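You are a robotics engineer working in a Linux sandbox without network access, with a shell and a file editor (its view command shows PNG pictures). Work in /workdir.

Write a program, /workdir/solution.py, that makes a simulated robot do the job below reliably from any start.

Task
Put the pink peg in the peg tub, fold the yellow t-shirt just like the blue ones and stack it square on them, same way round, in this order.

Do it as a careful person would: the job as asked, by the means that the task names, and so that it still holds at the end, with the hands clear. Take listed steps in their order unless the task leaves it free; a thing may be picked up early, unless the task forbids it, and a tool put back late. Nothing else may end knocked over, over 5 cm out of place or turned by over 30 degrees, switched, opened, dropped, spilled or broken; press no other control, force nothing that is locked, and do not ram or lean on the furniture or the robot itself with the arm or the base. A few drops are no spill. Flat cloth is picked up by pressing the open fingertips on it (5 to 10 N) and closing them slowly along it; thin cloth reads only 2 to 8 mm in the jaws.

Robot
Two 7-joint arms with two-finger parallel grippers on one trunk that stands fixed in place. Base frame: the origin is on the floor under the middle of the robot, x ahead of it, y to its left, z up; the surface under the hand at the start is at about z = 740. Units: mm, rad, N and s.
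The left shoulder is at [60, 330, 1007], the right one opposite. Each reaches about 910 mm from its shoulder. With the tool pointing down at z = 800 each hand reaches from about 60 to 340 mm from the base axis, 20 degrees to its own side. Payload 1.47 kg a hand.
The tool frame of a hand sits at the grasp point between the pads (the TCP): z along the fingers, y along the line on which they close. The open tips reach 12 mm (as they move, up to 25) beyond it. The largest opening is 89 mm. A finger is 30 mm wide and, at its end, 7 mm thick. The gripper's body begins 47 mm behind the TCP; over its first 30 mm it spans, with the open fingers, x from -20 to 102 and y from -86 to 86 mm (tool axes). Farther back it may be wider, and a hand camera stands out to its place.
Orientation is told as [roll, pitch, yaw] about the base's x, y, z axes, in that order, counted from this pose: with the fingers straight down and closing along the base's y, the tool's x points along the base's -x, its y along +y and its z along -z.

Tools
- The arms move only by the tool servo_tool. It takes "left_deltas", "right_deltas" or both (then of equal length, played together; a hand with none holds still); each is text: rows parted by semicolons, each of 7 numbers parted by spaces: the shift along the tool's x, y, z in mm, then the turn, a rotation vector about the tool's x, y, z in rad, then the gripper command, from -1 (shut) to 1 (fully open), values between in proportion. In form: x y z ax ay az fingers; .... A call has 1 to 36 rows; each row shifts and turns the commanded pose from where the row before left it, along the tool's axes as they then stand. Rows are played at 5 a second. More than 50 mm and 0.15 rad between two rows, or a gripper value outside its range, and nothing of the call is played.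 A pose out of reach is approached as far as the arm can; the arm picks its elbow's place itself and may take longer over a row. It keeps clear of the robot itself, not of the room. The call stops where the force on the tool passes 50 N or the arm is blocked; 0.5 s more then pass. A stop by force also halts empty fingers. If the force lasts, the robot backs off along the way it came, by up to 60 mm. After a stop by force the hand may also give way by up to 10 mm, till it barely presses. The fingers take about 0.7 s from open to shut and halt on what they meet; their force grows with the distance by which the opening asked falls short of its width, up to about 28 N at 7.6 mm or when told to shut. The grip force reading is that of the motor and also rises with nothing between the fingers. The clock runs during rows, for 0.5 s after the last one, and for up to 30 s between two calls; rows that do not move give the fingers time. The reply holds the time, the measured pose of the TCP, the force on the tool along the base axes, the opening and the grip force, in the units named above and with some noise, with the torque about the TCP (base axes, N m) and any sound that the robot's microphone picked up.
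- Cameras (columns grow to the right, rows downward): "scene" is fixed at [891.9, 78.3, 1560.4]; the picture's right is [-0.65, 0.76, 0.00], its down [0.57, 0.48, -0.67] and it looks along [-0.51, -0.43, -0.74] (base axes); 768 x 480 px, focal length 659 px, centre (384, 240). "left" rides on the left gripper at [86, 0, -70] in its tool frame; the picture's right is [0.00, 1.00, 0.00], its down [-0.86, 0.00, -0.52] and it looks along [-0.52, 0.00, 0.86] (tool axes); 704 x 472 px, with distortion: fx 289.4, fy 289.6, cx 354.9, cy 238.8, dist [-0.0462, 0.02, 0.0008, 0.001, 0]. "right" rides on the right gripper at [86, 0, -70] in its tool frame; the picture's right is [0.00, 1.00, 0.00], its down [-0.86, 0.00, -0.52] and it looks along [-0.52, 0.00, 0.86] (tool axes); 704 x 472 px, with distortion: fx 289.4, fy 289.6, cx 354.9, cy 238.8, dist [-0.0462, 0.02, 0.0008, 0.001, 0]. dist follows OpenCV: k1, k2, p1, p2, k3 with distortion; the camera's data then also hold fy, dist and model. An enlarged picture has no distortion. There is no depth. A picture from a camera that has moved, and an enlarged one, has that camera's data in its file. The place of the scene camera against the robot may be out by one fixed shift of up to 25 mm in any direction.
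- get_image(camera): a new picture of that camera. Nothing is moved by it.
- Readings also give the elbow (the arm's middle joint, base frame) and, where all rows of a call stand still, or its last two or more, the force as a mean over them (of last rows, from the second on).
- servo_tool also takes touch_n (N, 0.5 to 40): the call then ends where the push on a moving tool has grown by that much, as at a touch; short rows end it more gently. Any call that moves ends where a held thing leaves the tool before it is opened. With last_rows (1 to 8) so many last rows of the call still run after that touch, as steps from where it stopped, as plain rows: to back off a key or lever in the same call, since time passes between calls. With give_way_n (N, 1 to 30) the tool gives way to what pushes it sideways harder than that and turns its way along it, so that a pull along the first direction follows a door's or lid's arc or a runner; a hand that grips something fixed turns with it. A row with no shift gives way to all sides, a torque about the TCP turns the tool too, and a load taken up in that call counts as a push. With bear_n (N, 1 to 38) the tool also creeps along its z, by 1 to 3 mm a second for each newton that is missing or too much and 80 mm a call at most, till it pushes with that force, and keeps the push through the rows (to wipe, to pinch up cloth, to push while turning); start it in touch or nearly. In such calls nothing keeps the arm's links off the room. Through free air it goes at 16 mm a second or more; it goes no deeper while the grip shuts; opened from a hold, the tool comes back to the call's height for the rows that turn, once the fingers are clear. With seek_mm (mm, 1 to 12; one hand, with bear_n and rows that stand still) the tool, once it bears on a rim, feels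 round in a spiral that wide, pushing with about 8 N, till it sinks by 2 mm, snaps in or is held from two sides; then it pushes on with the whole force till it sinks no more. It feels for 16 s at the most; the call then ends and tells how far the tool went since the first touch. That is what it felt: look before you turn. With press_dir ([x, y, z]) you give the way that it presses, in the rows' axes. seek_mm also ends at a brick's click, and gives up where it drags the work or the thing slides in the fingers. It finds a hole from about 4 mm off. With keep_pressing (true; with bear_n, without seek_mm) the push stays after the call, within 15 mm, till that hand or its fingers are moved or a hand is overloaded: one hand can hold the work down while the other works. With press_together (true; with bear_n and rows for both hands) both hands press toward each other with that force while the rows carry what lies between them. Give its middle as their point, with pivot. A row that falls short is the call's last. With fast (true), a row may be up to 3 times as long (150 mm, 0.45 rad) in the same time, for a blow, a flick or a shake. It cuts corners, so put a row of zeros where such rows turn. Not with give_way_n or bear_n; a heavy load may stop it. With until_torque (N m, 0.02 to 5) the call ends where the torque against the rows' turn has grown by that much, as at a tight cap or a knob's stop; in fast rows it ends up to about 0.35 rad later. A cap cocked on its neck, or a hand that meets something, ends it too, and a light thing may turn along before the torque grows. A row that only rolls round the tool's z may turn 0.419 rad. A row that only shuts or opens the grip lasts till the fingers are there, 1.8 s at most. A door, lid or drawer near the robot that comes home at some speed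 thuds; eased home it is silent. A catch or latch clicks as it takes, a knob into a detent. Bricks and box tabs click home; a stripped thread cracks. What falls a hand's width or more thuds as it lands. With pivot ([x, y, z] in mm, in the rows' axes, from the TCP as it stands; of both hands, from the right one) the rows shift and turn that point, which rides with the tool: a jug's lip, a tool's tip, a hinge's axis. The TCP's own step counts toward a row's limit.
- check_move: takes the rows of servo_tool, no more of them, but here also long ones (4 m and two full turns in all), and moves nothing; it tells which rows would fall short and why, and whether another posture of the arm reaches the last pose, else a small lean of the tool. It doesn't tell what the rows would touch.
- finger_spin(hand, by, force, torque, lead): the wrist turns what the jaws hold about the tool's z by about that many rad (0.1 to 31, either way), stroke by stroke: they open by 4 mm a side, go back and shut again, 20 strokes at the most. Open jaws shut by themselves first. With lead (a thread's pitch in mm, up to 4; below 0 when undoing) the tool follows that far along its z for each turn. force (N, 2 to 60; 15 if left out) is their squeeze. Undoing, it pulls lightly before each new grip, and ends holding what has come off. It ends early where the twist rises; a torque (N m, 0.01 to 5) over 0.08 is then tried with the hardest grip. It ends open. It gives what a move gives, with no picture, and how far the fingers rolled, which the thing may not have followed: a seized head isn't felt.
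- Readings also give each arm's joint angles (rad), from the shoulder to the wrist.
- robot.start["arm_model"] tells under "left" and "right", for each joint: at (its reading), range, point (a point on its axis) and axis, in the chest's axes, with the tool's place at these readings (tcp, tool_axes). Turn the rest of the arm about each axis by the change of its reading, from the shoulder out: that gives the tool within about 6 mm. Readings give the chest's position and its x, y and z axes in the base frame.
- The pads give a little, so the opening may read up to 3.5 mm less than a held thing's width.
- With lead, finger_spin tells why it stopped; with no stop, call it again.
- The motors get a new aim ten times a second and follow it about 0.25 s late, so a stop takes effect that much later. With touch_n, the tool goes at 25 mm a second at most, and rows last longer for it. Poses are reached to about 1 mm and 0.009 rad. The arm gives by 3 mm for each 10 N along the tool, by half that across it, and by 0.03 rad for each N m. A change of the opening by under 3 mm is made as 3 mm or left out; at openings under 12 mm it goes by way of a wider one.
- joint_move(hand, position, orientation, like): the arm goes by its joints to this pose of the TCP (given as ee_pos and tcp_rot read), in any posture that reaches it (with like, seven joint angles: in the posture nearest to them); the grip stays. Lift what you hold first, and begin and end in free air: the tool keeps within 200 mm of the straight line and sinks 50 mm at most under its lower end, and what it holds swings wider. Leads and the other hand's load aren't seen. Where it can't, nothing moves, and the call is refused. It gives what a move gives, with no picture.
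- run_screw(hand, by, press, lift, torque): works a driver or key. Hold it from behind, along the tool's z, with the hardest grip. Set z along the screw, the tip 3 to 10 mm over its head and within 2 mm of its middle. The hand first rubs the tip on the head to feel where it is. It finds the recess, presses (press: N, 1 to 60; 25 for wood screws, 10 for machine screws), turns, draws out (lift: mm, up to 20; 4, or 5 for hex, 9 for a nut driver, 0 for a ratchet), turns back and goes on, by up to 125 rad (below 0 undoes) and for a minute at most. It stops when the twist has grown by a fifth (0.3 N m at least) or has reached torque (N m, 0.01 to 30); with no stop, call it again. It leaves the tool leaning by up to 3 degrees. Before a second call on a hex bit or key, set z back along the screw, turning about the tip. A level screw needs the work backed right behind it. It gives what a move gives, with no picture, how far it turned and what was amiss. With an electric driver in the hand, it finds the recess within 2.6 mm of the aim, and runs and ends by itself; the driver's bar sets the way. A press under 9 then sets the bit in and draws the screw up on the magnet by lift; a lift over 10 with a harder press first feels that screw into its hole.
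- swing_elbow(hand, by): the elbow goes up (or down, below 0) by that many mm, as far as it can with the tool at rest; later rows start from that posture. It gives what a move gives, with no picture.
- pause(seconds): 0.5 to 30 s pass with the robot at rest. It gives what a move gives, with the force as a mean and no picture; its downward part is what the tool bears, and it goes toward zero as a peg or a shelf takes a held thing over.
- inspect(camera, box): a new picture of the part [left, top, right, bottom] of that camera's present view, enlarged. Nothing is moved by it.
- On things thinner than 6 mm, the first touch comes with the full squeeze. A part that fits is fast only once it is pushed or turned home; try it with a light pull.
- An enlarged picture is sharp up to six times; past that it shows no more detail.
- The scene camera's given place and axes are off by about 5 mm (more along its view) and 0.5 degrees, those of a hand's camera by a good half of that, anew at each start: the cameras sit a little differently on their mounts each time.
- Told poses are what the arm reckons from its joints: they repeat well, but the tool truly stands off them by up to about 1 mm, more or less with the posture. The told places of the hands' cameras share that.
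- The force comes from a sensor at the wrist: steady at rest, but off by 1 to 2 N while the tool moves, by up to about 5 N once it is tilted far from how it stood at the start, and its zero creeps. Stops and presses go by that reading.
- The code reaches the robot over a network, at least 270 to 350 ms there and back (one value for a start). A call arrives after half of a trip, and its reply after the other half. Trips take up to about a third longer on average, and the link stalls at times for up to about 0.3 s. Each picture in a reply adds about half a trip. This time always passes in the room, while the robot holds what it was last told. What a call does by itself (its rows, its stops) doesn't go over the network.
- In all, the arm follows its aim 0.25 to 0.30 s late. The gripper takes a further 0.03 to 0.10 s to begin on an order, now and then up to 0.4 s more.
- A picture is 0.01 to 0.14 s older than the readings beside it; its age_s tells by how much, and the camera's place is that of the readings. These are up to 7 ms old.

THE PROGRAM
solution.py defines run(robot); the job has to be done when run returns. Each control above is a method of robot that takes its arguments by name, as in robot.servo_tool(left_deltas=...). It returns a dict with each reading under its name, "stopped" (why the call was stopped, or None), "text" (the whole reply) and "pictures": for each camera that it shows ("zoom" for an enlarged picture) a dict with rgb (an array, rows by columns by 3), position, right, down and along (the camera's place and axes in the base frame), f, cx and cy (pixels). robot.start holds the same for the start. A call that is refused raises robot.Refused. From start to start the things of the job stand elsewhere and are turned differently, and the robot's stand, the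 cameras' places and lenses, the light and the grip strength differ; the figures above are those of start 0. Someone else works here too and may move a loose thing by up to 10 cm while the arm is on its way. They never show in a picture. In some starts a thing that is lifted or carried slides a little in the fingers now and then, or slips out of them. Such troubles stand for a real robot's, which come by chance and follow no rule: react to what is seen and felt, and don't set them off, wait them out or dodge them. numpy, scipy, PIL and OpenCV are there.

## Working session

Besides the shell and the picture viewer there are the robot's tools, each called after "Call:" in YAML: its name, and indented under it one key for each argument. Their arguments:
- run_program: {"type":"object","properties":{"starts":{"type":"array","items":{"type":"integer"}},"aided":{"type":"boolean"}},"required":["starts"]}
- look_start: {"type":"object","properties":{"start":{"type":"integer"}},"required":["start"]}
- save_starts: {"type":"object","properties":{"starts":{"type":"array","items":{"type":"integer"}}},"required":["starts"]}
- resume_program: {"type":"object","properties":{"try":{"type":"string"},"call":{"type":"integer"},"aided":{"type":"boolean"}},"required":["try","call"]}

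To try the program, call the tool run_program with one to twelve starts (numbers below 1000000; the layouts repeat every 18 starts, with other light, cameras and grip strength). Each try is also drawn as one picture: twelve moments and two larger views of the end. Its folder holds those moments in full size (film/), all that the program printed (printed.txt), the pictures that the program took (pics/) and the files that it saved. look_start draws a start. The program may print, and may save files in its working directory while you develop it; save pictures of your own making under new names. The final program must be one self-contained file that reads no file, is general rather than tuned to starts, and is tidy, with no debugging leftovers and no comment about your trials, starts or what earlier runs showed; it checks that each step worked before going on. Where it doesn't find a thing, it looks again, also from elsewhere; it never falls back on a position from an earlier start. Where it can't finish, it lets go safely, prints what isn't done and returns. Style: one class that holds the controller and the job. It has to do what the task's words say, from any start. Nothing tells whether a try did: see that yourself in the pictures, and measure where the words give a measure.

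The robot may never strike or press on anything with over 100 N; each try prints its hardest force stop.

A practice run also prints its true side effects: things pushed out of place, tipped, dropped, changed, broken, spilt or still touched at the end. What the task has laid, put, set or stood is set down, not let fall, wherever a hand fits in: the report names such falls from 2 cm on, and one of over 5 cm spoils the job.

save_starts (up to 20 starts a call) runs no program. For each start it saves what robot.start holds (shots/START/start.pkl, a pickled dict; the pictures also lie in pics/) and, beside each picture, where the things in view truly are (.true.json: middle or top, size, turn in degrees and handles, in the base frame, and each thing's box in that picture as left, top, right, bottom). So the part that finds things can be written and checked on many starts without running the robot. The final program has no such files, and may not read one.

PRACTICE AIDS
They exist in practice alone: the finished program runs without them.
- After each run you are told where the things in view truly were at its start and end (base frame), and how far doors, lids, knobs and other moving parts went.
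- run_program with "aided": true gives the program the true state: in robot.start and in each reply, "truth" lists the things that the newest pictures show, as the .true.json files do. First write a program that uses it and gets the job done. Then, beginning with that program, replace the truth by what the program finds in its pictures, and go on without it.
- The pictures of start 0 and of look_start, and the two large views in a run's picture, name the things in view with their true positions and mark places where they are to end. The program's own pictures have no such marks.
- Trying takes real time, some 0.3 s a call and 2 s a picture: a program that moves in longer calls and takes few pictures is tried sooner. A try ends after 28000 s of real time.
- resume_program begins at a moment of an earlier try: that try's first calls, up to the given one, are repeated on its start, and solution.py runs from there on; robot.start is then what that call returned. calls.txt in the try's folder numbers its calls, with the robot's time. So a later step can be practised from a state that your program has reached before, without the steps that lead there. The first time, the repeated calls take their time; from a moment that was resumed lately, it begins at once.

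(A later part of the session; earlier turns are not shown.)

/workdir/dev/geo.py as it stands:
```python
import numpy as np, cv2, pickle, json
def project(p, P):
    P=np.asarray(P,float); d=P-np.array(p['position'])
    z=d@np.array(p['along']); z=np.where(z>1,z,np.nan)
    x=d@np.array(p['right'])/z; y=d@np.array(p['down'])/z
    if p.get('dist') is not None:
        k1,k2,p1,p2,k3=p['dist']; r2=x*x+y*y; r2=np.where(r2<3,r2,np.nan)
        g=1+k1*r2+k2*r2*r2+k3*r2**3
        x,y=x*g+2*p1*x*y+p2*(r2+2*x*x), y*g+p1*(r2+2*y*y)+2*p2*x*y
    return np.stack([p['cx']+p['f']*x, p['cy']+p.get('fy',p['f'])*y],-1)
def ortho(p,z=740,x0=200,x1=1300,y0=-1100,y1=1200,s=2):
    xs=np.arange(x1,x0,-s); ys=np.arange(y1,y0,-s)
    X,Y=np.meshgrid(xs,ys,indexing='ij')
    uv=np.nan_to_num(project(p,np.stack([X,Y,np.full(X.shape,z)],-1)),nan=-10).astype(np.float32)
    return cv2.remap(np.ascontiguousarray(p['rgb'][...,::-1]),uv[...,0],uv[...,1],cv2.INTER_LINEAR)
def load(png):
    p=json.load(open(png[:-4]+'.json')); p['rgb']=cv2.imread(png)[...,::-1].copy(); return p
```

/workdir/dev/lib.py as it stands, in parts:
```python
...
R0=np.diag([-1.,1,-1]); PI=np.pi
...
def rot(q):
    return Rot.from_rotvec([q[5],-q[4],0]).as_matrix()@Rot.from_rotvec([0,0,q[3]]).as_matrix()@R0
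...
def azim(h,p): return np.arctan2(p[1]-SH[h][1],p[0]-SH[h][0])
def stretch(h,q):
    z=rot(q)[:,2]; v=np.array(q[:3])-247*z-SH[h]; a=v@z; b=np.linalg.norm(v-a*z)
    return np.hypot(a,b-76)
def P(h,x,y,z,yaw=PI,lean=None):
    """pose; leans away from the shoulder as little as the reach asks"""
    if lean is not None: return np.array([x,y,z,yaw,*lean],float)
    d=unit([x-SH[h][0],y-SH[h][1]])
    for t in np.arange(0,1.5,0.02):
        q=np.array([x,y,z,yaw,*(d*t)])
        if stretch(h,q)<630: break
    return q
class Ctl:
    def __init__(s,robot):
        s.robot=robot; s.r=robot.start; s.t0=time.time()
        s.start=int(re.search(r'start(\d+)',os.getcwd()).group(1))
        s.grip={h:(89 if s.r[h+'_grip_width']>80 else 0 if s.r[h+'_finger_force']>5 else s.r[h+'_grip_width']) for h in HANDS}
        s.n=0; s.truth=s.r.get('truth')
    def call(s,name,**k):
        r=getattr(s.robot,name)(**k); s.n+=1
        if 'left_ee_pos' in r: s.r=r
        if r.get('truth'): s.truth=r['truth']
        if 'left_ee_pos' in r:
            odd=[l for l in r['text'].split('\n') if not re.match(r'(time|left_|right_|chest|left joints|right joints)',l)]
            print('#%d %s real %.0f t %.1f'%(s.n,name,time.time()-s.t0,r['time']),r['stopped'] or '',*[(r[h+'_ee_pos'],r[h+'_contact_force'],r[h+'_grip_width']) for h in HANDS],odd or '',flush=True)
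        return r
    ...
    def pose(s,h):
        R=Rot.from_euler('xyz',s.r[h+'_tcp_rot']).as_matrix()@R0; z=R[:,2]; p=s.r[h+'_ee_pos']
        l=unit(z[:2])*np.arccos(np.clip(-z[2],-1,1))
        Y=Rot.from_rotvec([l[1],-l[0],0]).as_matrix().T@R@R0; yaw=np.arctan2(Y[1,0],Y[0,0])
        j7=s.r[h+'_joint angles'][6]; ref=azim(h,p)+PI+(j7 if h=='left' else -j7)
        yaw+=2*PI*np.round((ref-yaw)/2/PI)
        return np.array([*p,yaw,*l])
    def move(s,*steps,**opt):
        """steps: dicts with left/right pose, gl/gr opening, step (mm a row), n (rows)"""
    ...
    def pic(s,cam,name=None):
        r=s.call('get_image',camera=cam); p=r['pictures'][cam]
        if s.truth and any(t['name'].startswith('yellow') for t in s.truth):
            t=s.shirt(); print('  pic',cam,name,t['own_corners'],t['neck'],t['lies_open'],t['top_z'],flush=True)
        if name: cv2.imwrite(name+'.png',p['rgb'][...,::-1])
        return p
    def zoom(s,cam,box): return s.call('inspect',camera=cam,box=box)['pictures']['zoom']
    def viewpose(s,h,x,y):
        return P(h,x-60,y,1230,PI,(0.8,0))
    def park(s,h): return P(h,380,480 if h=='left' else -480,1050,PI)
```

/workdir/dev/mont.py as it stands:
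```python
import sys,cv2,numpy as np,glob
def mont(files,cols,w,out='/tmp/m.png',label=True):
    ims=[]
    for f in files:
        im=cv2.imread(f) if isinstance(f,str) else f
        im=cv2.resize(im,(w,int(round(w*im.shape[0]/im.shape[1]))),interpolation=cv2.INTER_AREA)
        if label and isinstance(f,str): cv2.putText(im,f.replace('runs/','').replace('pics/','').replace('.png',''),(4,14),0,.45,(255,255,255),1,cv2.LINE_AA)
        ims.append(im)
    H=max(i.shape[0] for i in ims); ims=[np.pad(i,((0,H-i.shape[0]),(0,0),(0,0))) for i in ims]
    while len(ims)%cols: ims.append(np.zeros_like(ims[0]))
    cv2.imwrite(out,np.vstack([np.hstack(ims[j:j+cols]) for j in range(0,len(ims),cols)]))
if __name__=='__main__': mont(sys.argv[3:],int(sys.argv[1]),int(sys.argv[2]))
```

View /tmp/m.png

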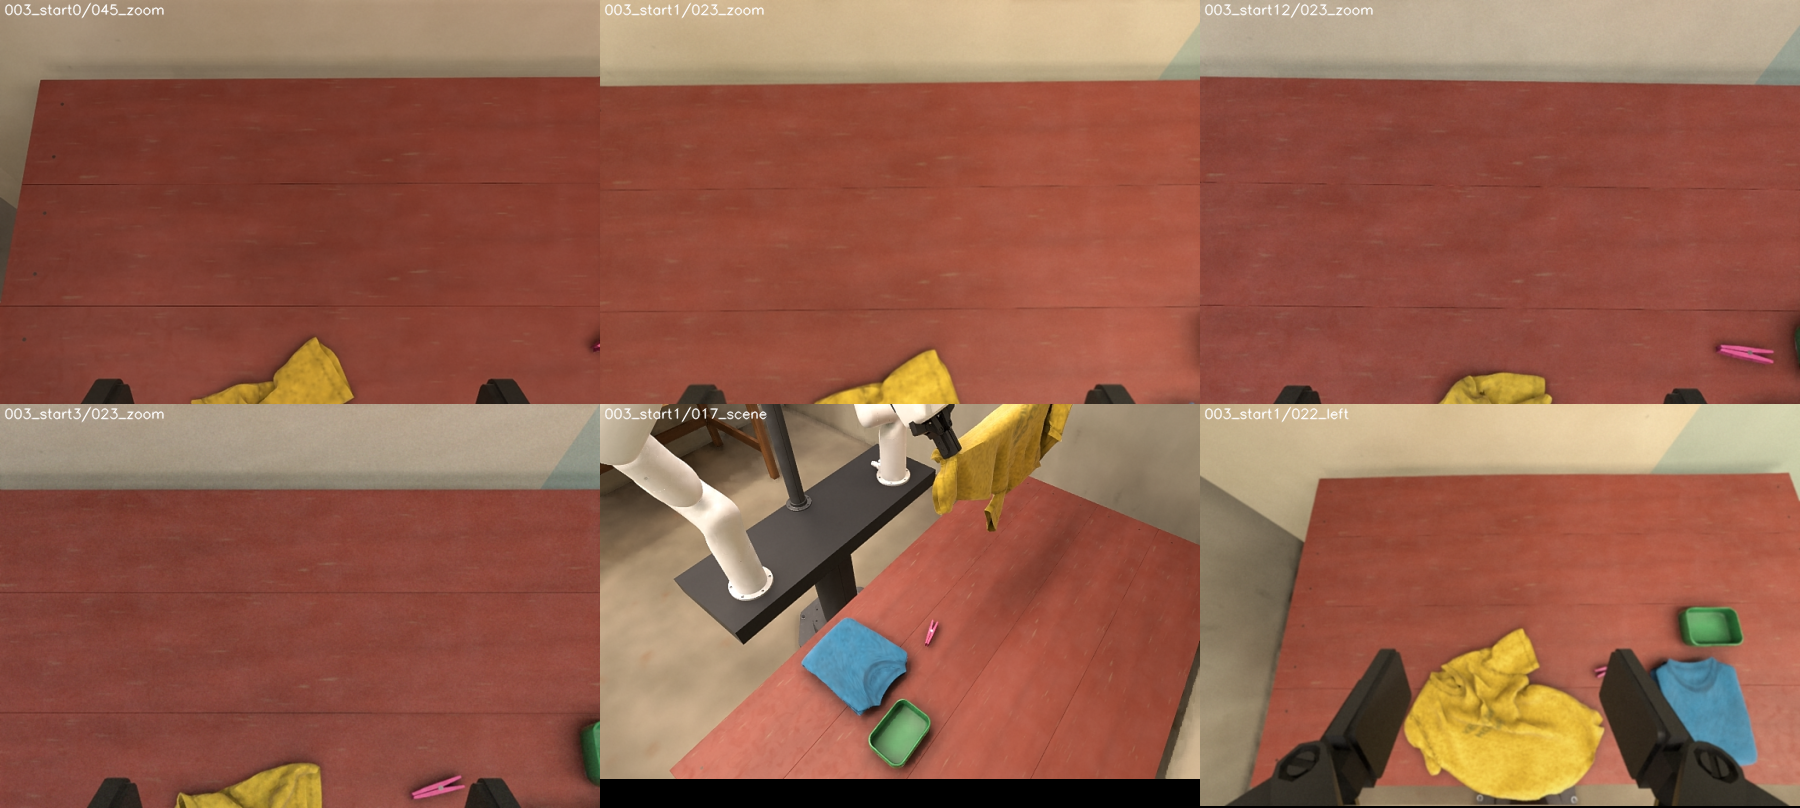

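```bash
cd /workdir; python3 - <<'E'
import sys; sys.path.insert(0,'dev')
from geo import *; from mont import mont; import glob
ims=[]
for s in (0,1,12,3):
    f=sorted(glob.glob(f'runs/003_start{s}/pics/*left.png'))[-1]; p=load(f); y=p['position'][1]
    ims.append(ortho(p,745,250,800,y-300,y+300,1))
mont(ims,2,600)
E
```

```text
(no output)
```

View /tmp/m.png

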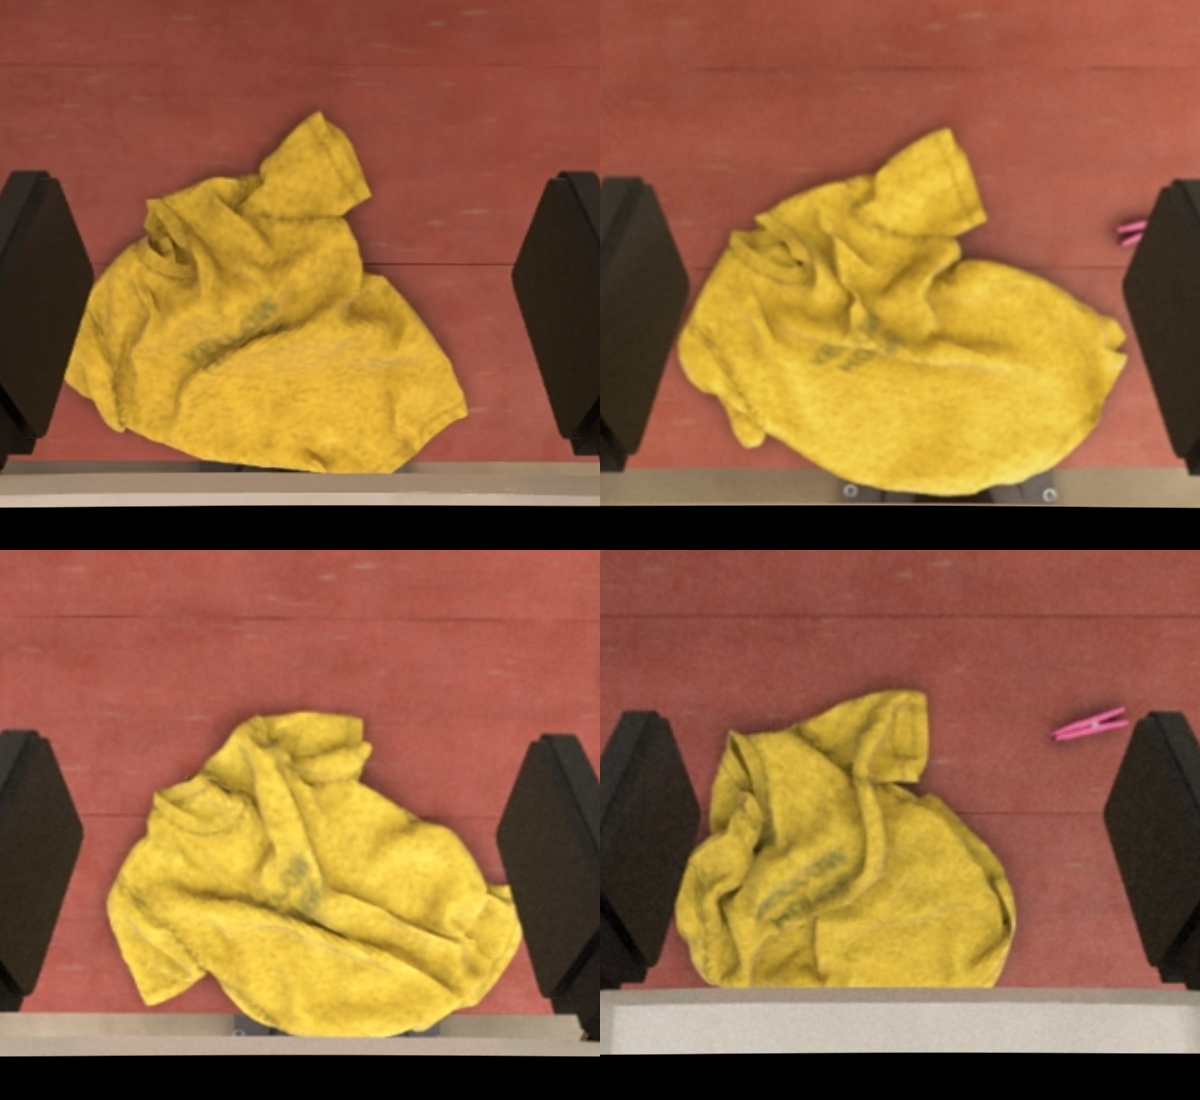

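```bash
cd /workdir; python3 - <<'E'
s=open('dev/lib.py').read()
s=s.replace("s.n=0; s.truth","s.f=open('log.txt','w'); s.n=0; s.truth")
s=s.replace("    def call(s,name,**k):","    def log(s,*a,**k): print(*a,file=s.f,flush=True)\n    def call(s,name,**k):")
s=s.replace("print('#%d","s.log('#%d").replace("r['stopped'] or '',*[","*[").replace("odd or '',flush","[o[:90] for o in odd] or '',flush").replace("print('  pic'","s.log('  pic'")
s=s.replace("return P(h,x-60,y,1230,PI,(0.8,0))","return P(h,x-64,y,1200,PI,(0.27,0))")
s+='''
    def look(s,h,x,y,name):
        o='right' if h=='left' else 'left'
        q=s.viewpose(h,x,y)
        if stretch(h,q)>640: q=P(h,x-100,y,1180,PI)
        s.move({h:q,o:s.park(o),'g'+h[0]:89})
        p=s.pic(h); cv2.imwrite(name+'.png',ortho(p,744,250,950,y-350,y+350,1)); 
        cv2.imwrite(name+'_z.png',ortho(s.zoom(h,[160,20,550,320]),744,250,950,y-350,y+350,0.7))
        return p
    def pinchpose(s,h,xy,ang,z=744,free=0.5):
        """tips at xy, closing along ang; returns pose"""
        best=None; az=azim(h,xy)
        for da in np.arange(-1.5,1.51,0.1):
            yaw=ang+da-PI/2; yaw=az+PI/2+(yaw-az-PI/2)%PI
            for t in np.arange(0,0.9,0.05):
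                q=np.array([0,0,0,yaw,-t*np.cos(yaw),-t*np.sin(yaw)]); R=rot(q)
                q[:3]=np.array([*xy,z])-24.3*R[:,2]+min(1,t*8)*10*R[:,0]
                if stretch(h,q+[0,0,40,0,0,0])<635:
                    cost=free*da*da+t*t+0.3*t
                    if best is None or cost<best[0]: best=cost,q
                    break
        return None if best is None else best[1]
    def pinch(s,g,w=40,z=744,force=7,pre=()):
        q={h:s.pinchpose(h,*v,z=z) for h,v in g.items()}; up=np.array([0,0,1,0,0,0.])
        op={'g'+h[0]:w for h in q}
        s.move(*pre,{**{h:q[h]+110*up for h in q},**op},{h:q[h]+25*up for h in q},{**{h:q[h]+6*up for h in q},'n':2})
        s.move({'n':2,**op},{**{'g'+h[0]:0 for h in q},'n':4,'ramp':1},bear_n=force)
        return {h:s.pose(h) for h in q}
    def pair(s,c,phi,w,z,yaws,lean=None):
        """phi: direction the pair faces (0: left hand at +y)"""
        d=np.array([-np.sin(phi),np.cos(phi)])*w/2; c=np.array(c,float)
        return {h:P(h,*(c+sg*d),z,yaws[h],lean) for h,sg in (('left',1),('right',-1))}
'''
open('dev/lib.py','w').write(s)
E
cat > solution.py <<'E'
import sys; sys.path.insert(0,'/workdir/dev')
from lib import *
L,R='left','right'
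def run(robot):
    c=Ctl(robot)
    a=np.array([478,255.]); b=np.array([615,135.]); ang=np.arctan2(*(a-b)[::-1])
    q=c.pinch({L:(a,ang),R:(b,ang)},pre=[{L:P(L,450,300,1000),R:P(R,520,0,1000)}])
    yaws={L:PI,R:PI}; yc=100; w=200
    c.move({h:q[h]+[0,0,100,0,0,0] for h in q},c.pair((500,yc),0,w,1230,yaws,(0.6,0)))
    c.move({**c.pair((500,yc),0,w+150,1230,yaws,(0.6,0)),'step':5},touch_n=2.5)
    w=c.pose(L)[1]-c.pose(R)[1]-4; yc=(c.pose(L)[1]+c.pose(R)[1])/2
    c.pic('scene')
    F=lambda x,z,l,**k:{**c.pair((x,yc),0,w,z,yaws,(l,0)),'step':149,**k}
    c.move(F(380,1200,0.5,n=4),{'n':2},F(680,1130,0.8,n=3),F(400,830,0.1,n=3),F(370,780,0.0,n=2),fast=True)
    c.pic('scene')
    c.move({'gl':40,'gr':40},F(370,900,0,step=49))
    c.look(L,600,yc,'a')
E
```

```text
(no output)
```

Call:
resume_program:
  try: "003_start12"
  call: 19
  aided: true

```text
start 12: the program ran to its end; ended at 77 s after 12 calls; force stops 0; side effects: none; picture: runs/004_start12/film.png
truly, at the start (base frame, mm): pink peg middle [665.0, -254.0, 748.0], turned 80.0 degrees; tee peg tub top [665.0, -395.0, 744.0], turned -90.0 degrees; yellow t-shirt middle [575.0, 43.0, 774.0], its own corners (two of the hem, then the upper outer ends) [[511.0, 17.0, 742.0], [563.0, 38.0, 741.0], [637.0, -33.0, 741.0], [489.0, 96.0, 745.0]], the middle of its top edge [661.0, 73.0, 742.0], 21% lying open; folded blue t-shirt middle [483.0, -333.0, 771.0], turned -89.0 degrees; folded blue t-shirt middle [481.0, -330.0, 750.0], turned -91.0 degrees
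truly, at the end (base frame, mm): pink peg middle [665.0, -254.0, 748.0], turned 80.0 degrees; tee peg tub top [665.0, -395.0, 744.0], turned -90.0 degrees; yellow t-shirt middle [454.0, 84.0, 750.0], its own corners (two of the hem, then the upper outer ends) [[372.0, 11.0, 742.0], [444.0, -111.0, 742.0], [624.0, 44.0, 741.0], [368.0, 236.0, 743.0]], the middle of its top edge [571.0, 191.0, 766.0], 61% lying open; folded blue t-shirt middle [483.0, -333.0, 771.0], turned -89.0 degrees; folded blue t-shirt middle [481.0, -330.0, 750.0], turned -91.0 degrees; peg tub middle [665.0, -395.0, 757.0], turned -90.0 degrees
```

```bash
cd /workdir; d=$(ls -d runs/* | tail -1); echo $d; cat $d/log.txt; python3 dev/mont.py 2 800 $d/a_z.png $d/a.png $(ls $d/pics/*scene.png | tail -2)
```

```text
runs/004_start12
#1 servo_tool real 5 t 47.1 ([466.3, 275.9, 931.2], [-0.1, 0.1, 0.0], 39.6) ([564.1, 64.7, 943.7], [-0.1, 0.1, 0.1], 39.6) ['right hand out of reach, approached as far as the arm can: row 15 (row 15: joint 1 at its ']
#2 servo_tool real 7 t 49.5 ([466.5, 275.7, 921.2], [-0.1, -0.1, -0.1], 0.0) ([564.2, 64.8, 934.7], [0.1, 0.1, -0.1], 0.0) 
#3 servo_tool real 8 t 50.7 ([466.1, 275.7, 954.8], [0.2, 0.0, 0.0], 0.0) ([564.4, 63.6, 946.6], [0.2, 0.4, -0.1], 0.0) ['right hand out of reach, approached as far as the arm can: row 1 (row 1: joint 1 at its en']
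#4 servo_tool real 17 t 58.8 ([484.7, 276.0, 1106.9], [-0.2, -0.3, 0.0], 0.0) ([528.3, -13.2, 1103.9], [0.3, 0.3, -0.2], 0.0) 
#5 servo_tool real 24 t 65.6 ([499.7, 275.7, 1230.2], [-0.4, -0.5, 0.0], 0.0) ([499.0, -76.0, 1229.7], [1.0, 0.0, 0.4], 0.0) 
  pic scene None [[372.0, 11.0, 742.0], [446.0, -111.0, 742.0], [624.0, 44.0, 741.0], [368.0, 236.0, 743.0]] [571.0, 191.0, 766.0] 0.61 782.0
#7 servo_tool real 31 t 70.2 ([370.3, 274.3, 779.4], [0.1, -0.1, 0.0], 0.0) ([369.7, -74.0, 780.5], [0.3, 0.0, 0.3], 0.0) 
  pic scene None [[372.0, 11.0, 742.0], [446.0, -111.0, 742.0], [624.0, 44.0, 741.0], [368.0, 236.0, 743.0]] [571.0, 191.0, 766.0] 0.61 782.0
#9 servo_tool real 42 t 72.9 ([370.5, 273.6, 900.3], [-0.4, 0.0, -0.1], 39.9) ([370.2, -74.3, 900.4], [0.3, 0.4, -0.1], 39.9) 
#10 servo_tool real 44 t 75.7 ([537.9, 98.4, 1198.0], [0.2, -0.1, -0.2], 88.5) ([379.3, -479.8, 1049.0], [0.1, 0.0, 0.1], 39.9) 
  pic left None [[372.0, 11.0, 742.0], [444.0, -111.0, 742.0], [624.0, 44.0, 741.0], [368.0, 236.0, 743.0]] [571.0, 191.0, 766.0] 0.61 782.0
```

View /tmp/m.png

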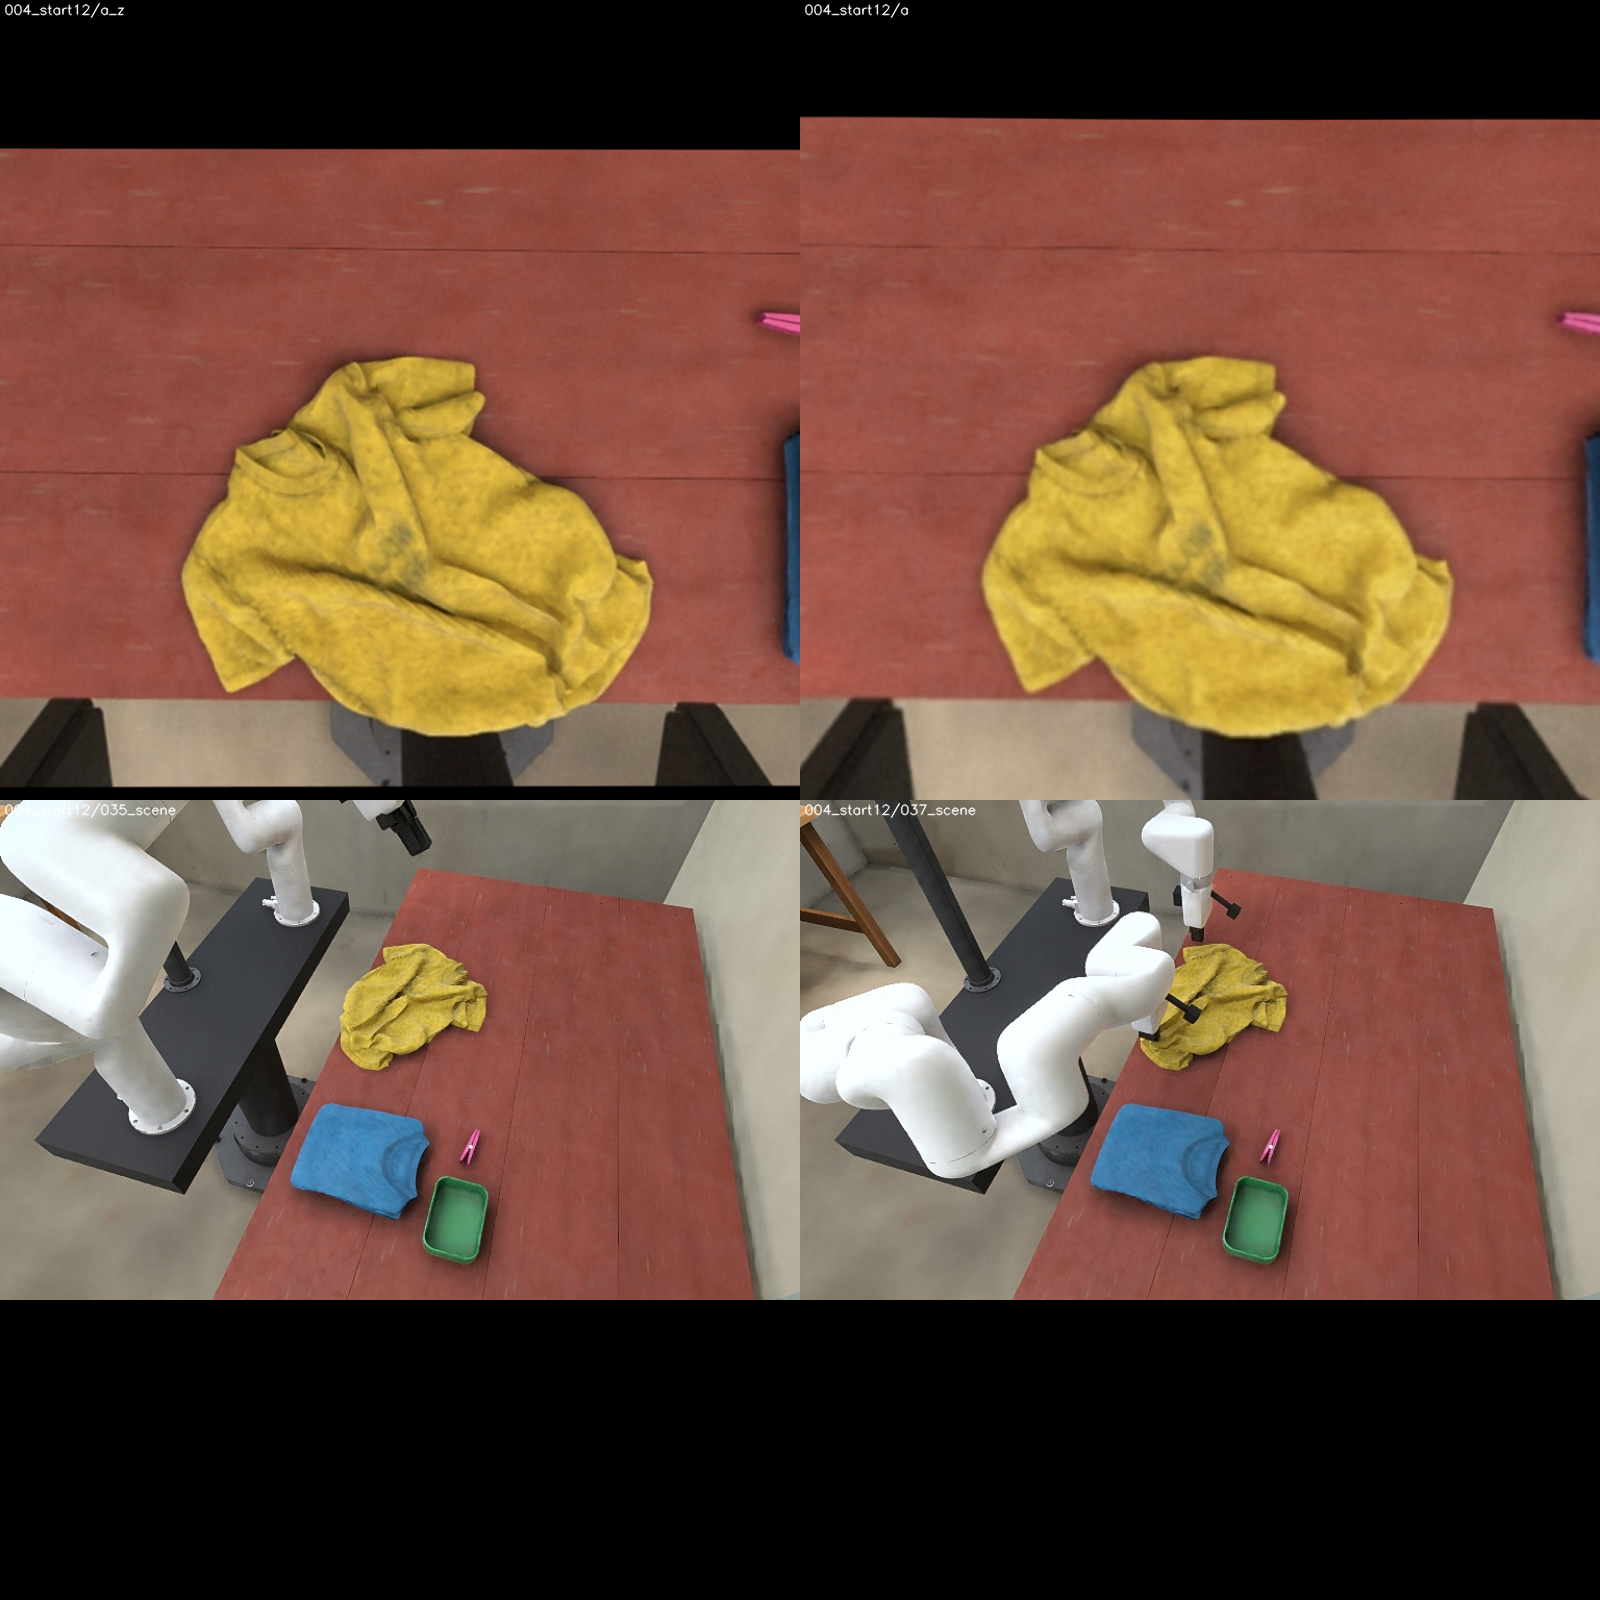

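```bash
cd /workdir; python3 - <<'E'
s=open('dev/lib.py').read()
s=s.replace("(r[h+'_ee_pos'],r[h+'_contact_force'],r[h+'_grip_width'])","'%s f%s w%.1f j%s'%(np.round(r[h+'_ee_pos']).astype(int),np.round(r[h+'_contact_force'],1),r[h+'_grip_width'],np.round(r[h+'_joint angles'],1)[[0,1,2,6]])")
s=s.replace("def park(s,h): return P(h,380,480 if h=='left' else -480,1050,PI)","def park(s,h): return P(h,520,480 if h=='left' else -480,1000,PI)")
s+='''
    def home(s,h,q=None):
        q=s.park(h) if q is None else q; az=azim(h,q); sg=-1 if h=='left' else 1
        return s.call('joint_move',hand=h,position=list(map(float,q[:3])),orientation=list(map(float,Rot.from_matrix(rot(q)@R0).as_euler('xyz'))),like=[sg*az,0.2,0,1.6,0,1.3,-sg*(q[3]-az-PI)])
'''
open('dev/lib.py','w').write(s)
s=open('solution.py').read()
s=s.replace("    a=np.array([478","    c.log(c.r['right_joint angles'],c.r['left_joint angles']); c.home(R); c.home(L)\n    a=np.array([478").replace("[478,255.]","[468,250.]").replace("[615,135.]","[612,128.]")
open('solution.py','w').write(s)
E
```

```text
(no output)
```

Call:
resume_program:
  try: "003_start12"
  call: 19
  aided: true

```text
start 12: the program ran to its end; ended at 77 s after 13 calls; force stops 0; side effects: none; picture: runs/005_start12/film.png
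truly, at the start (base frame, mm): pink peg middle [665.0, -254.0, 748.0], turned 80.0 degrees; tee peg tub top [665.0, -395.0, 744.0], turned -90.0 degrees; yellow t-shirt middle [575.0, 43.0, 774.0], its own corners (two of the hem, then the upper outer ends) [[511.0, 17.0, 742.0], [563.0, 38.0, 741.0], [637.0, -33.0, 741.0], [489.0, 96.0, 745.0]], the middle of its top edge [661.0, 73.0, 742.0], 21% lying open; folded blue t-shirt middle [483.0, -333.0, 771.0], turned -89.0 degrees; folded blue t-shirt middle [481.0, -330.0, 750.0], turned -91.0 degrees
truly, at the end (base frame, mm): pink peg middle [665.0, -254.0, 748.0], turned 80.0 degrees; tee peg tub top [665.0, -395.0, 744.0], turned -90.0 degrees; yellow t-shirt middle [464.0, 96.0, 747.0], its own corners (two of the hem, then the upper outer ends) [[636.0, 236.0, 748.0], [632.0, -72.0, 742.0], [412.0, -25.0, 760.0], [446.0, 226.0, 753.0]], the middle of its top edge [416.0, 102.0, 746.0], 65% lying open; folded blue t-shirt middle [483.0, -333.0, 771.0], turned -89.0 degrees; folded blue t-shirt middle [481.0, -330.0, 750.0], turned -91.0 degrees; peg tub middle [665.0, -395.0, 757.0], turned -90.0 degrees
```

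```bash
cd /workdir; d=$(ls -d runs/* | tail -1); echo $d; cat $d/log.txt; python3 dev/mont.py 3 640 $d/a_z.png $(ls $d/pics/*scene.png | tail -2)
```

```text
runs/005_start12
[1.035, -1.005, -0.904, 2.142, -0.74, 1.724, 0.3] [0.531, -0.209, 0.021, 1.841, -0.508, 0.864, 0.759]
#1 joint_move real 2 t 45.9 [ 561   99 1228] f[-0.4 -0.5  0.3] w88.5 j[ 0.5 -0.2  0.   0.8] [ 520 -480 1000] f[0.1 0.  0. ] w49.5 j[-0.2  0.  -0.1 -0.3] 
#2 joint_move real 4 t 49.0 [ 520  479 1000] f[ 0.1  0.  -0.1] w88.5 j[-0.1  0.  -0.2 -0.3] [ 520 -480 1000] f[0.  0.2 0.1] w49.5 j[-0.2  0.  -0.1 -0.3] 
#3 servo_tool real 11 t 54.2 [469 250 775] f[-0.3 -0.2  0. ] w39.6 j[0.  0.2 0.2 1.1] [615 130 776] f[-0.4  0.4  0. ] w39.6 j[ 0.5  1.2  0.4 -0. ] 
#4 servo_tool real 32 t 58.1 [470 249 767] f[-1.4  0.8  6.5] w3.6 j[0.  0.2 0.2 1.1] [616 133 767] f[-1.2  0.8  7.6] w3.9 j[ 0.5  1.2  0.4 -0. ] 
#5 servo_tool real 56 t 62.4 [ 502  200 1225] f[-0.4 -0.6 -0.3] w3.6 j[ 0.1 -0.4  0.2  0.3] [ 500   -1 1223] f[ 1.1  0.5 -0.2] w3.6 j[ 0.5 -0.1  0.3  0.9] 
#6 servo_tool real 67 t 64.6 [ 501  222 1227] f[-0.5 -3.   0.1] w3.6 j[ 0.1 -0.5  0.1  0.3] [ 499  -22 1225] f[0.8 2.7 0.2] w3.6 j[ 0.5 -0.1  0.3  0.8] ['stopped in row 7 (left hand): the force on the tool changed by as much as was asked; the c']
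  pic scene None [[467.0, 206.0, 848.0], [455.0, -45.0, 852.0], [543.0, -32.0, 1134.0], [546.0, 233.0, 1099.0]] [551.0, 101.0, 1216.0] 0.18 1232.0
#8 servo_tool real 91 t 69.1 [372 221 780] f[ 0.4 -2.2  0.1] w3.6 j[ 0.2 -0.1  0.2  0.3] [372 -20 780] f[0.5 2.5 0.9] w3.6 j[0.4 0.3 0.4 0.9] 
  pic scene None [[636.0, 235.0, 748.0], [632.0, -72.0, 742.0], [406.0, -24.0, 757.0], [445.0, 221.0, 755.0]] [412.0, 102.0, 747.0] 0.64 775.0
#10 servo_tool real 108 t 72.0 [370 220 900] f[-0.2 -0.2  0. ] w39.6 j[ 0.2 -0.4  0.2  0.3] [369 -20 900] f[0.1 0.2 0. ] w39.6 j[ 0.4 -0.   0.4  0.8] 
#11 servo_tool real 111 t 75.9 [ 537  100 1198] f[-0.3 -0.2 -0.1] w88.8 j[0.2 0.1 0.3 0.5] [ 523 -478 1002] f[ 0.2  0.2 -0.1] w39.6 j[-0.1  0.  -0.2 -0.3] 
  pic left None [[636.0, 236.0, 748.0], [632.0, -72.0, 742.0], [412.0, -25.0, 760.0], [446.0, 226.0, 753.0]] [416.0, 102.0, 746.0] 0.65 778.0
```

View /tmp/m.png

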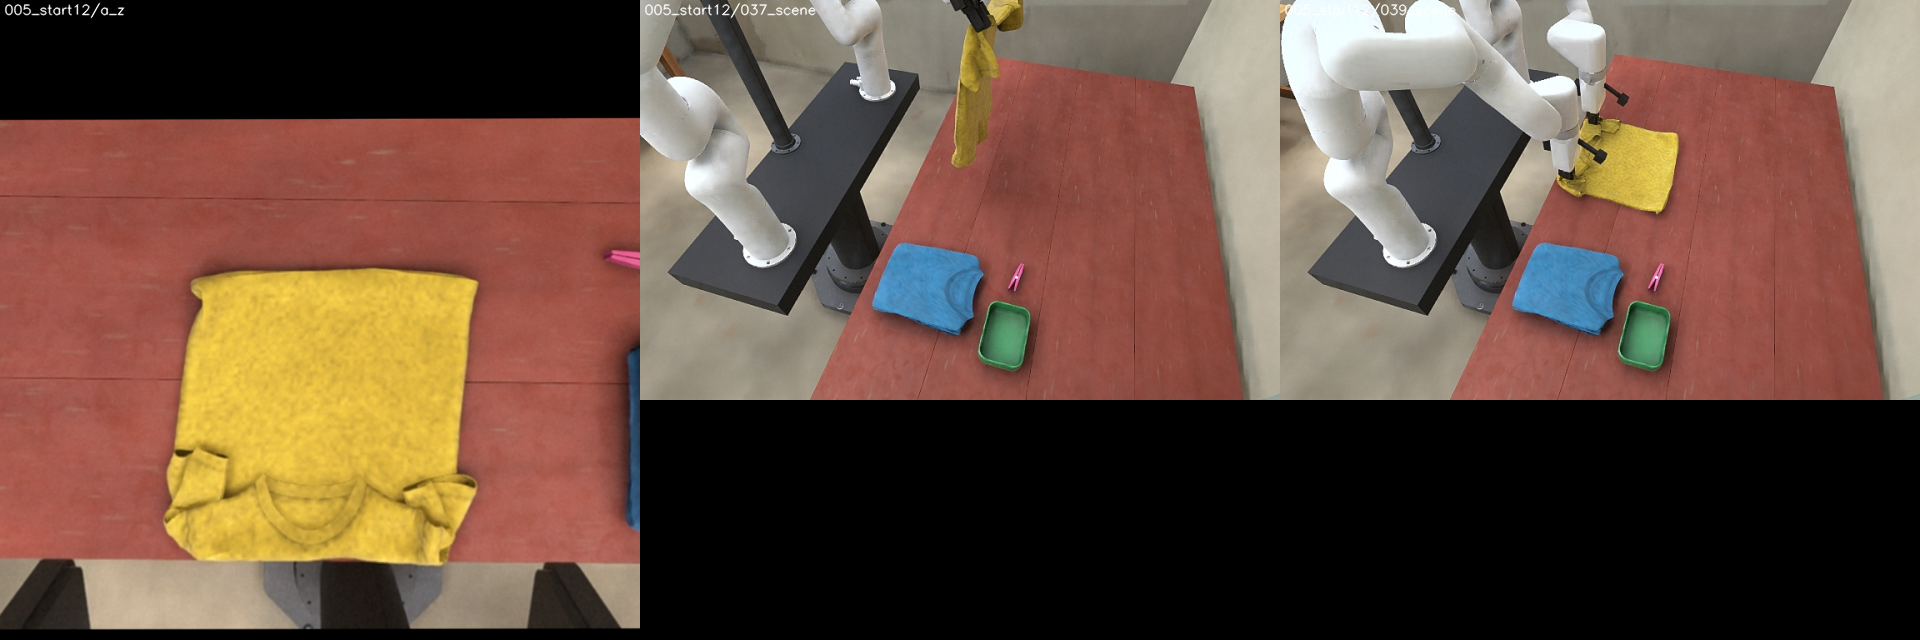

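```bash
cd /workdir; cat > solution.py <<'E'
import sys; sys.path.insert(0,'/workdir/dev')
from lib import *
L,R='left','right'
def run(robot):
    c=Ctl(robot)
    a=np.array([622,212.]); b=np.array([620,-48.])
    q=c.pinch({L:(a,PI/2),R:(b,PI/2)},pre=[{L:P(L,560,300,1000),R:P(R,560,-100,1000)}])
    yaws={L:PI,R:PI}; yc=82; w=255
    c.move(c.pair((560,yc),0,w,1000,yaws),c.pair((420,yc),0,w,1215,yaws))
    c.move({**c.pair((420,yc),0,w+100,1215,yaws),'step':5},touch_n=2.0)
    w=c.pose(L)[1]-c.pose(R)[1]-4; yc=(c.pose(L)[1]+c.pose(R)[1])/2
    c.pic('scene')
    F=lambda x,z,**k:{**c.pair((x,yc),0,w,z,yaws),'step':40,**k}
    c.move(F(345,1180),F(720,810),F(775,772))
    c.pic('scene')
    c.move({'gl':40,'gr':40},F(760,900,step=49))
    c.look(L,600,yc,'a')
E
```

```text
(no output)
```

Call:
resume_program:
  try: "005_start12"
  call: 32
  aided: true

```text
start 12: the program ran to its end; ended at 109 s after 11 calls; force stops 0; side effects: none; picture: runs/006_start12/film.png
truly, at the start (base frame, mm): pink peg middle [665.0, -254.0, 748.0], turned 80.0 degrees; tee peg tub top [665.0, -395.0, 744.0], turned -90.0 degrees; yellow t-shirt middle [575.0, 43.0, 774.0], its own corners (two of the hem, then the upper outer ends) [[511.0, 17.0, 742.0], [563.0, 38.0, 741.0], [637.0, -33.0, 741.0], [489.0, 96.0, 745.0]], the middle of its top edge [661.0, 73.0, 742.0], 21% lying open; folded blue t-shirt middle [483.0, -333.0, 771.0], turned -89.0 degrees; folded blue t-shirt middle [481.0, -330.0, 750.0], turned -91.0 degrees
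truly, at the end (base frame, mm): pink peg middle [665.0, -254.0, 748.0], turned 80.0 degrees; tee peg tub top [665.0, -395.0, 744.0], turned -90.0 degrees; yellow t-shirt middle [600.0, 86.0, 745.0], its own corners (two of the hem, then the upper outer ends) [[796.0, 233.0, 742.0], [799.0, -43.0, 741.0], [479.0, -22.0, 762.0], [464.0, 273.0, 741.0]], the middle of its top edge [405.0, 77.0, 742.0], 85% lying open; folded blue t-shirt middle [483.0, -333.0, 771.0], turned -89.0 degrees; folded blue t-shirt middle [481.0, -330.0, 750.0], turned -91.0 degrees; peg tub middle [665.0, -395.0, 757.0], turned -90.0 degrees
```

```bash
cd /workdir; d=$(ls -d runs/* | tail -1); echo $d; cat $d/log.txt; tail -2 $d/calls.txt; python3 dev/mont.py 3 640 $d/a_z.png $(ls $d/pics/*scene.png | tail -2)
```

```text
runs/006_start12
#1 servo_tool real 10 t 82.1 [623 210 776] f[-0.1  0.1 -0.1] w39.6 j[0.1 0.6 0.1 0.3] [618 -48 774] f[0.1 0.1 0.2] w39.6 j[0.4 0.8 0.1 0.5] 
#2 servo_tool real 64 t 90.4 [624 208 768] f[-0.9 -2.1  6.8] w8.1 j[0.1 0.6 0.1 0.3] [620 -47 768] f[-0.4  0.6  6.2] w5.1 j[0.4 0.8 0.1 0.5] 
#3 servo_tool real 89 t 94.3 [ 422  209 1211] f[-0.1 -1.2 -0.6] w3.9 j[ 0.1 -0.2  0.2  0.3] [ 423  -46 1211] f[ 0.1  1.2 -0.3] w5.1 j[0.5 0.1 0.2 0.7] 
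#4 servo_tool real 97 t 95.9 [ 421  213 1212] f[-0.1 -2.5 -0.2] w3.9 j[ 0.1 -0.2  0.2  0.3] [ 423  -51 1211] f[ 0.1  3.  -0.2] w5.1 j[0.5 0.1 0.2 0.7] ['stopped in row 3 (left hand): the force on the tool changed by as much as was asked; the c']
  pic scene None [[438.0, 222.0, 1182.0], [433.0, -51.0, 1177.0], [352.0, -25.0, 905.0], [360.0, 255.0, 914.0]] [388.0, 86.0, 841.0] 0.18 1216.0
#6 servo_tool real 131 t 101.3 [775 216 774] f[-0.2 -2.7  0.2] w3.9 j[0.1 1.1 0.1 0.2] [774 -50 772] f[0.1 3.  0.1] w5.1 j[0.3 1.1 0.1 0.4] 
  pic scene None [[794.0, 224.0, 745.0], [792.0, -47.0, 742.0], [479.0, -22.0, 761.0], [464.0, 273.0, 741.0]] [405.0, 77.0, 742.0] 0.83 777.0
#8 servo_tool real 147 t 104.8 [760 212 898] f[-0.4 -0.1  0.1] w39.9 j[0.1 0.9 0.1 0.2] [760 -51 899] f[0.2 0.2 0.1] w39.9 j[0.3 0.9 0.1 0.4] 
#9 servo_tool real 151 t 108.1 [ 537   82 1200] f[-0.3 -0.1  0.2] w88.8 j[0.3 0.1 0.2 0.6] [ 521 -480 1001] f[ 0.1  0.  -0.1] w39.9 j[-0.2  0.  -0.1 -0.3] 
  pic left None [[796.0, 233.0, 742.0], [799.0, -43.0, 741.0], [479.0, -22.0, 762.0], [464.0, 273.0, 741.0]] [405.0, 77.0, 742.0] 0.85 773.0
42 108.4 s get_image
43 109.1 s inspect
```

View /tmp/m.png

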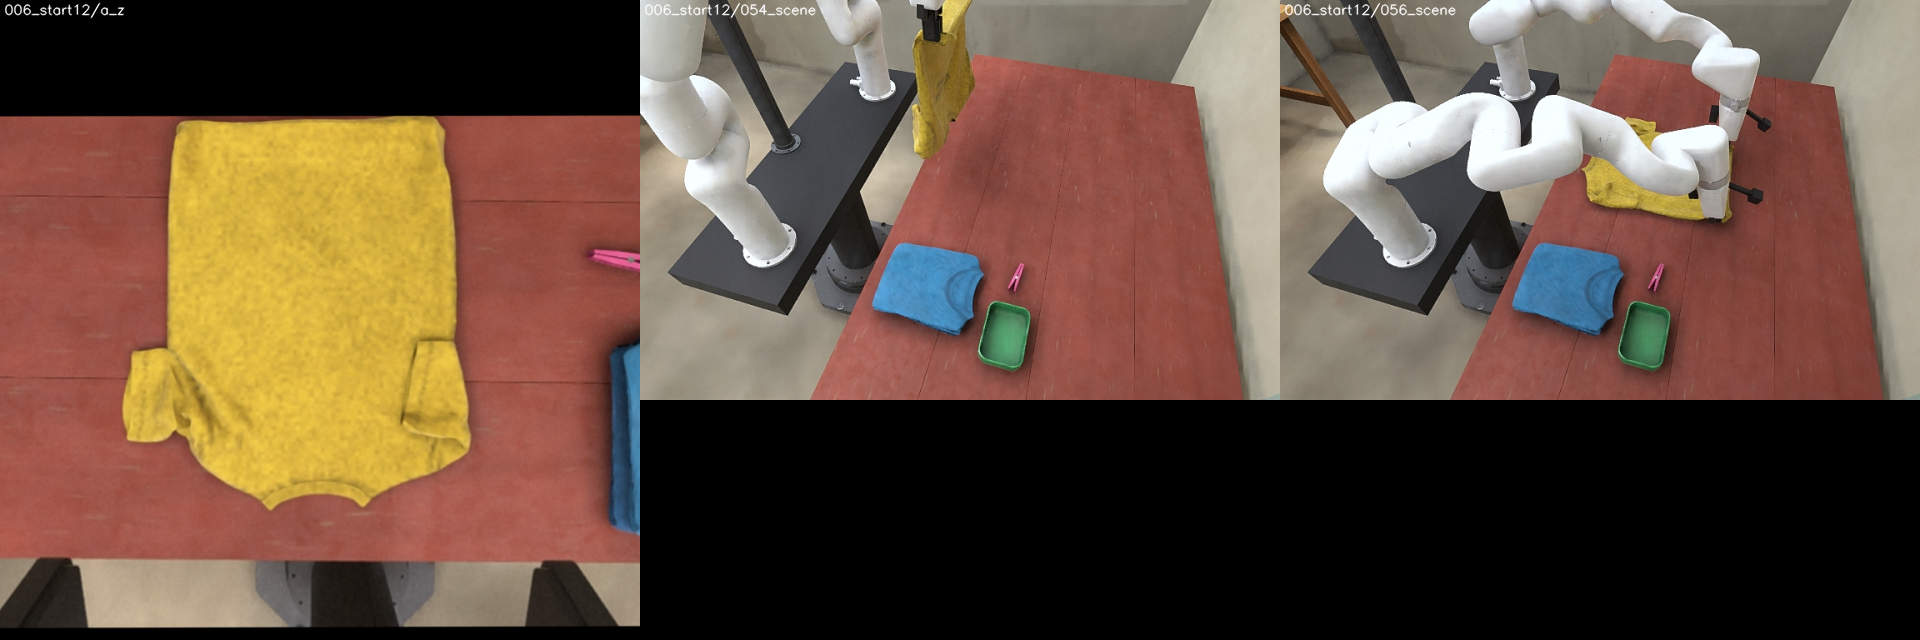

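```bash
cd /workdir; cat >> dev/geo.py <<'E'
def grid(p,x0,x1,y0,y1,z=744,s=0.7,step=50):
    im=ortho(p,z,x0,x1,y0,y1,s).copy(); ov=im.copy()
    for y in range(int(np.ceil(y0/step))*step,int(y1),step):
        c=int((y1-y)/s); cv2.line(ov,(c,0),(c,im.shape[0]),(255,255,255),1); cv2.putText(im,str(y),(c+2,12),0,.4,(255,255,255))
    for x in range(int(np.ceil(x0/step))*step,int(x1),step):
        c=int((x1-x)/s); cv2.line(ov,(0,c),(im.shape[1],c),(255,255,255),1); cv2.putText(im,str(x),(0,c-2),0,.4,(255,255,255))
    return cv2.addWeighted(im,.75,ov,.25,0)
E
python3 - <<'E'
import sys; sys.path.insert(0,'dev')
from geo import *; import glob
p=load(sorted(glob.glob('runs/006_start12/pics/*zoom.png'))[-1])
cv2.imwrite('/tmp/m.png',grid(p,360,840,-130,340,s=0.55))
E
```

```text
(no output)
```

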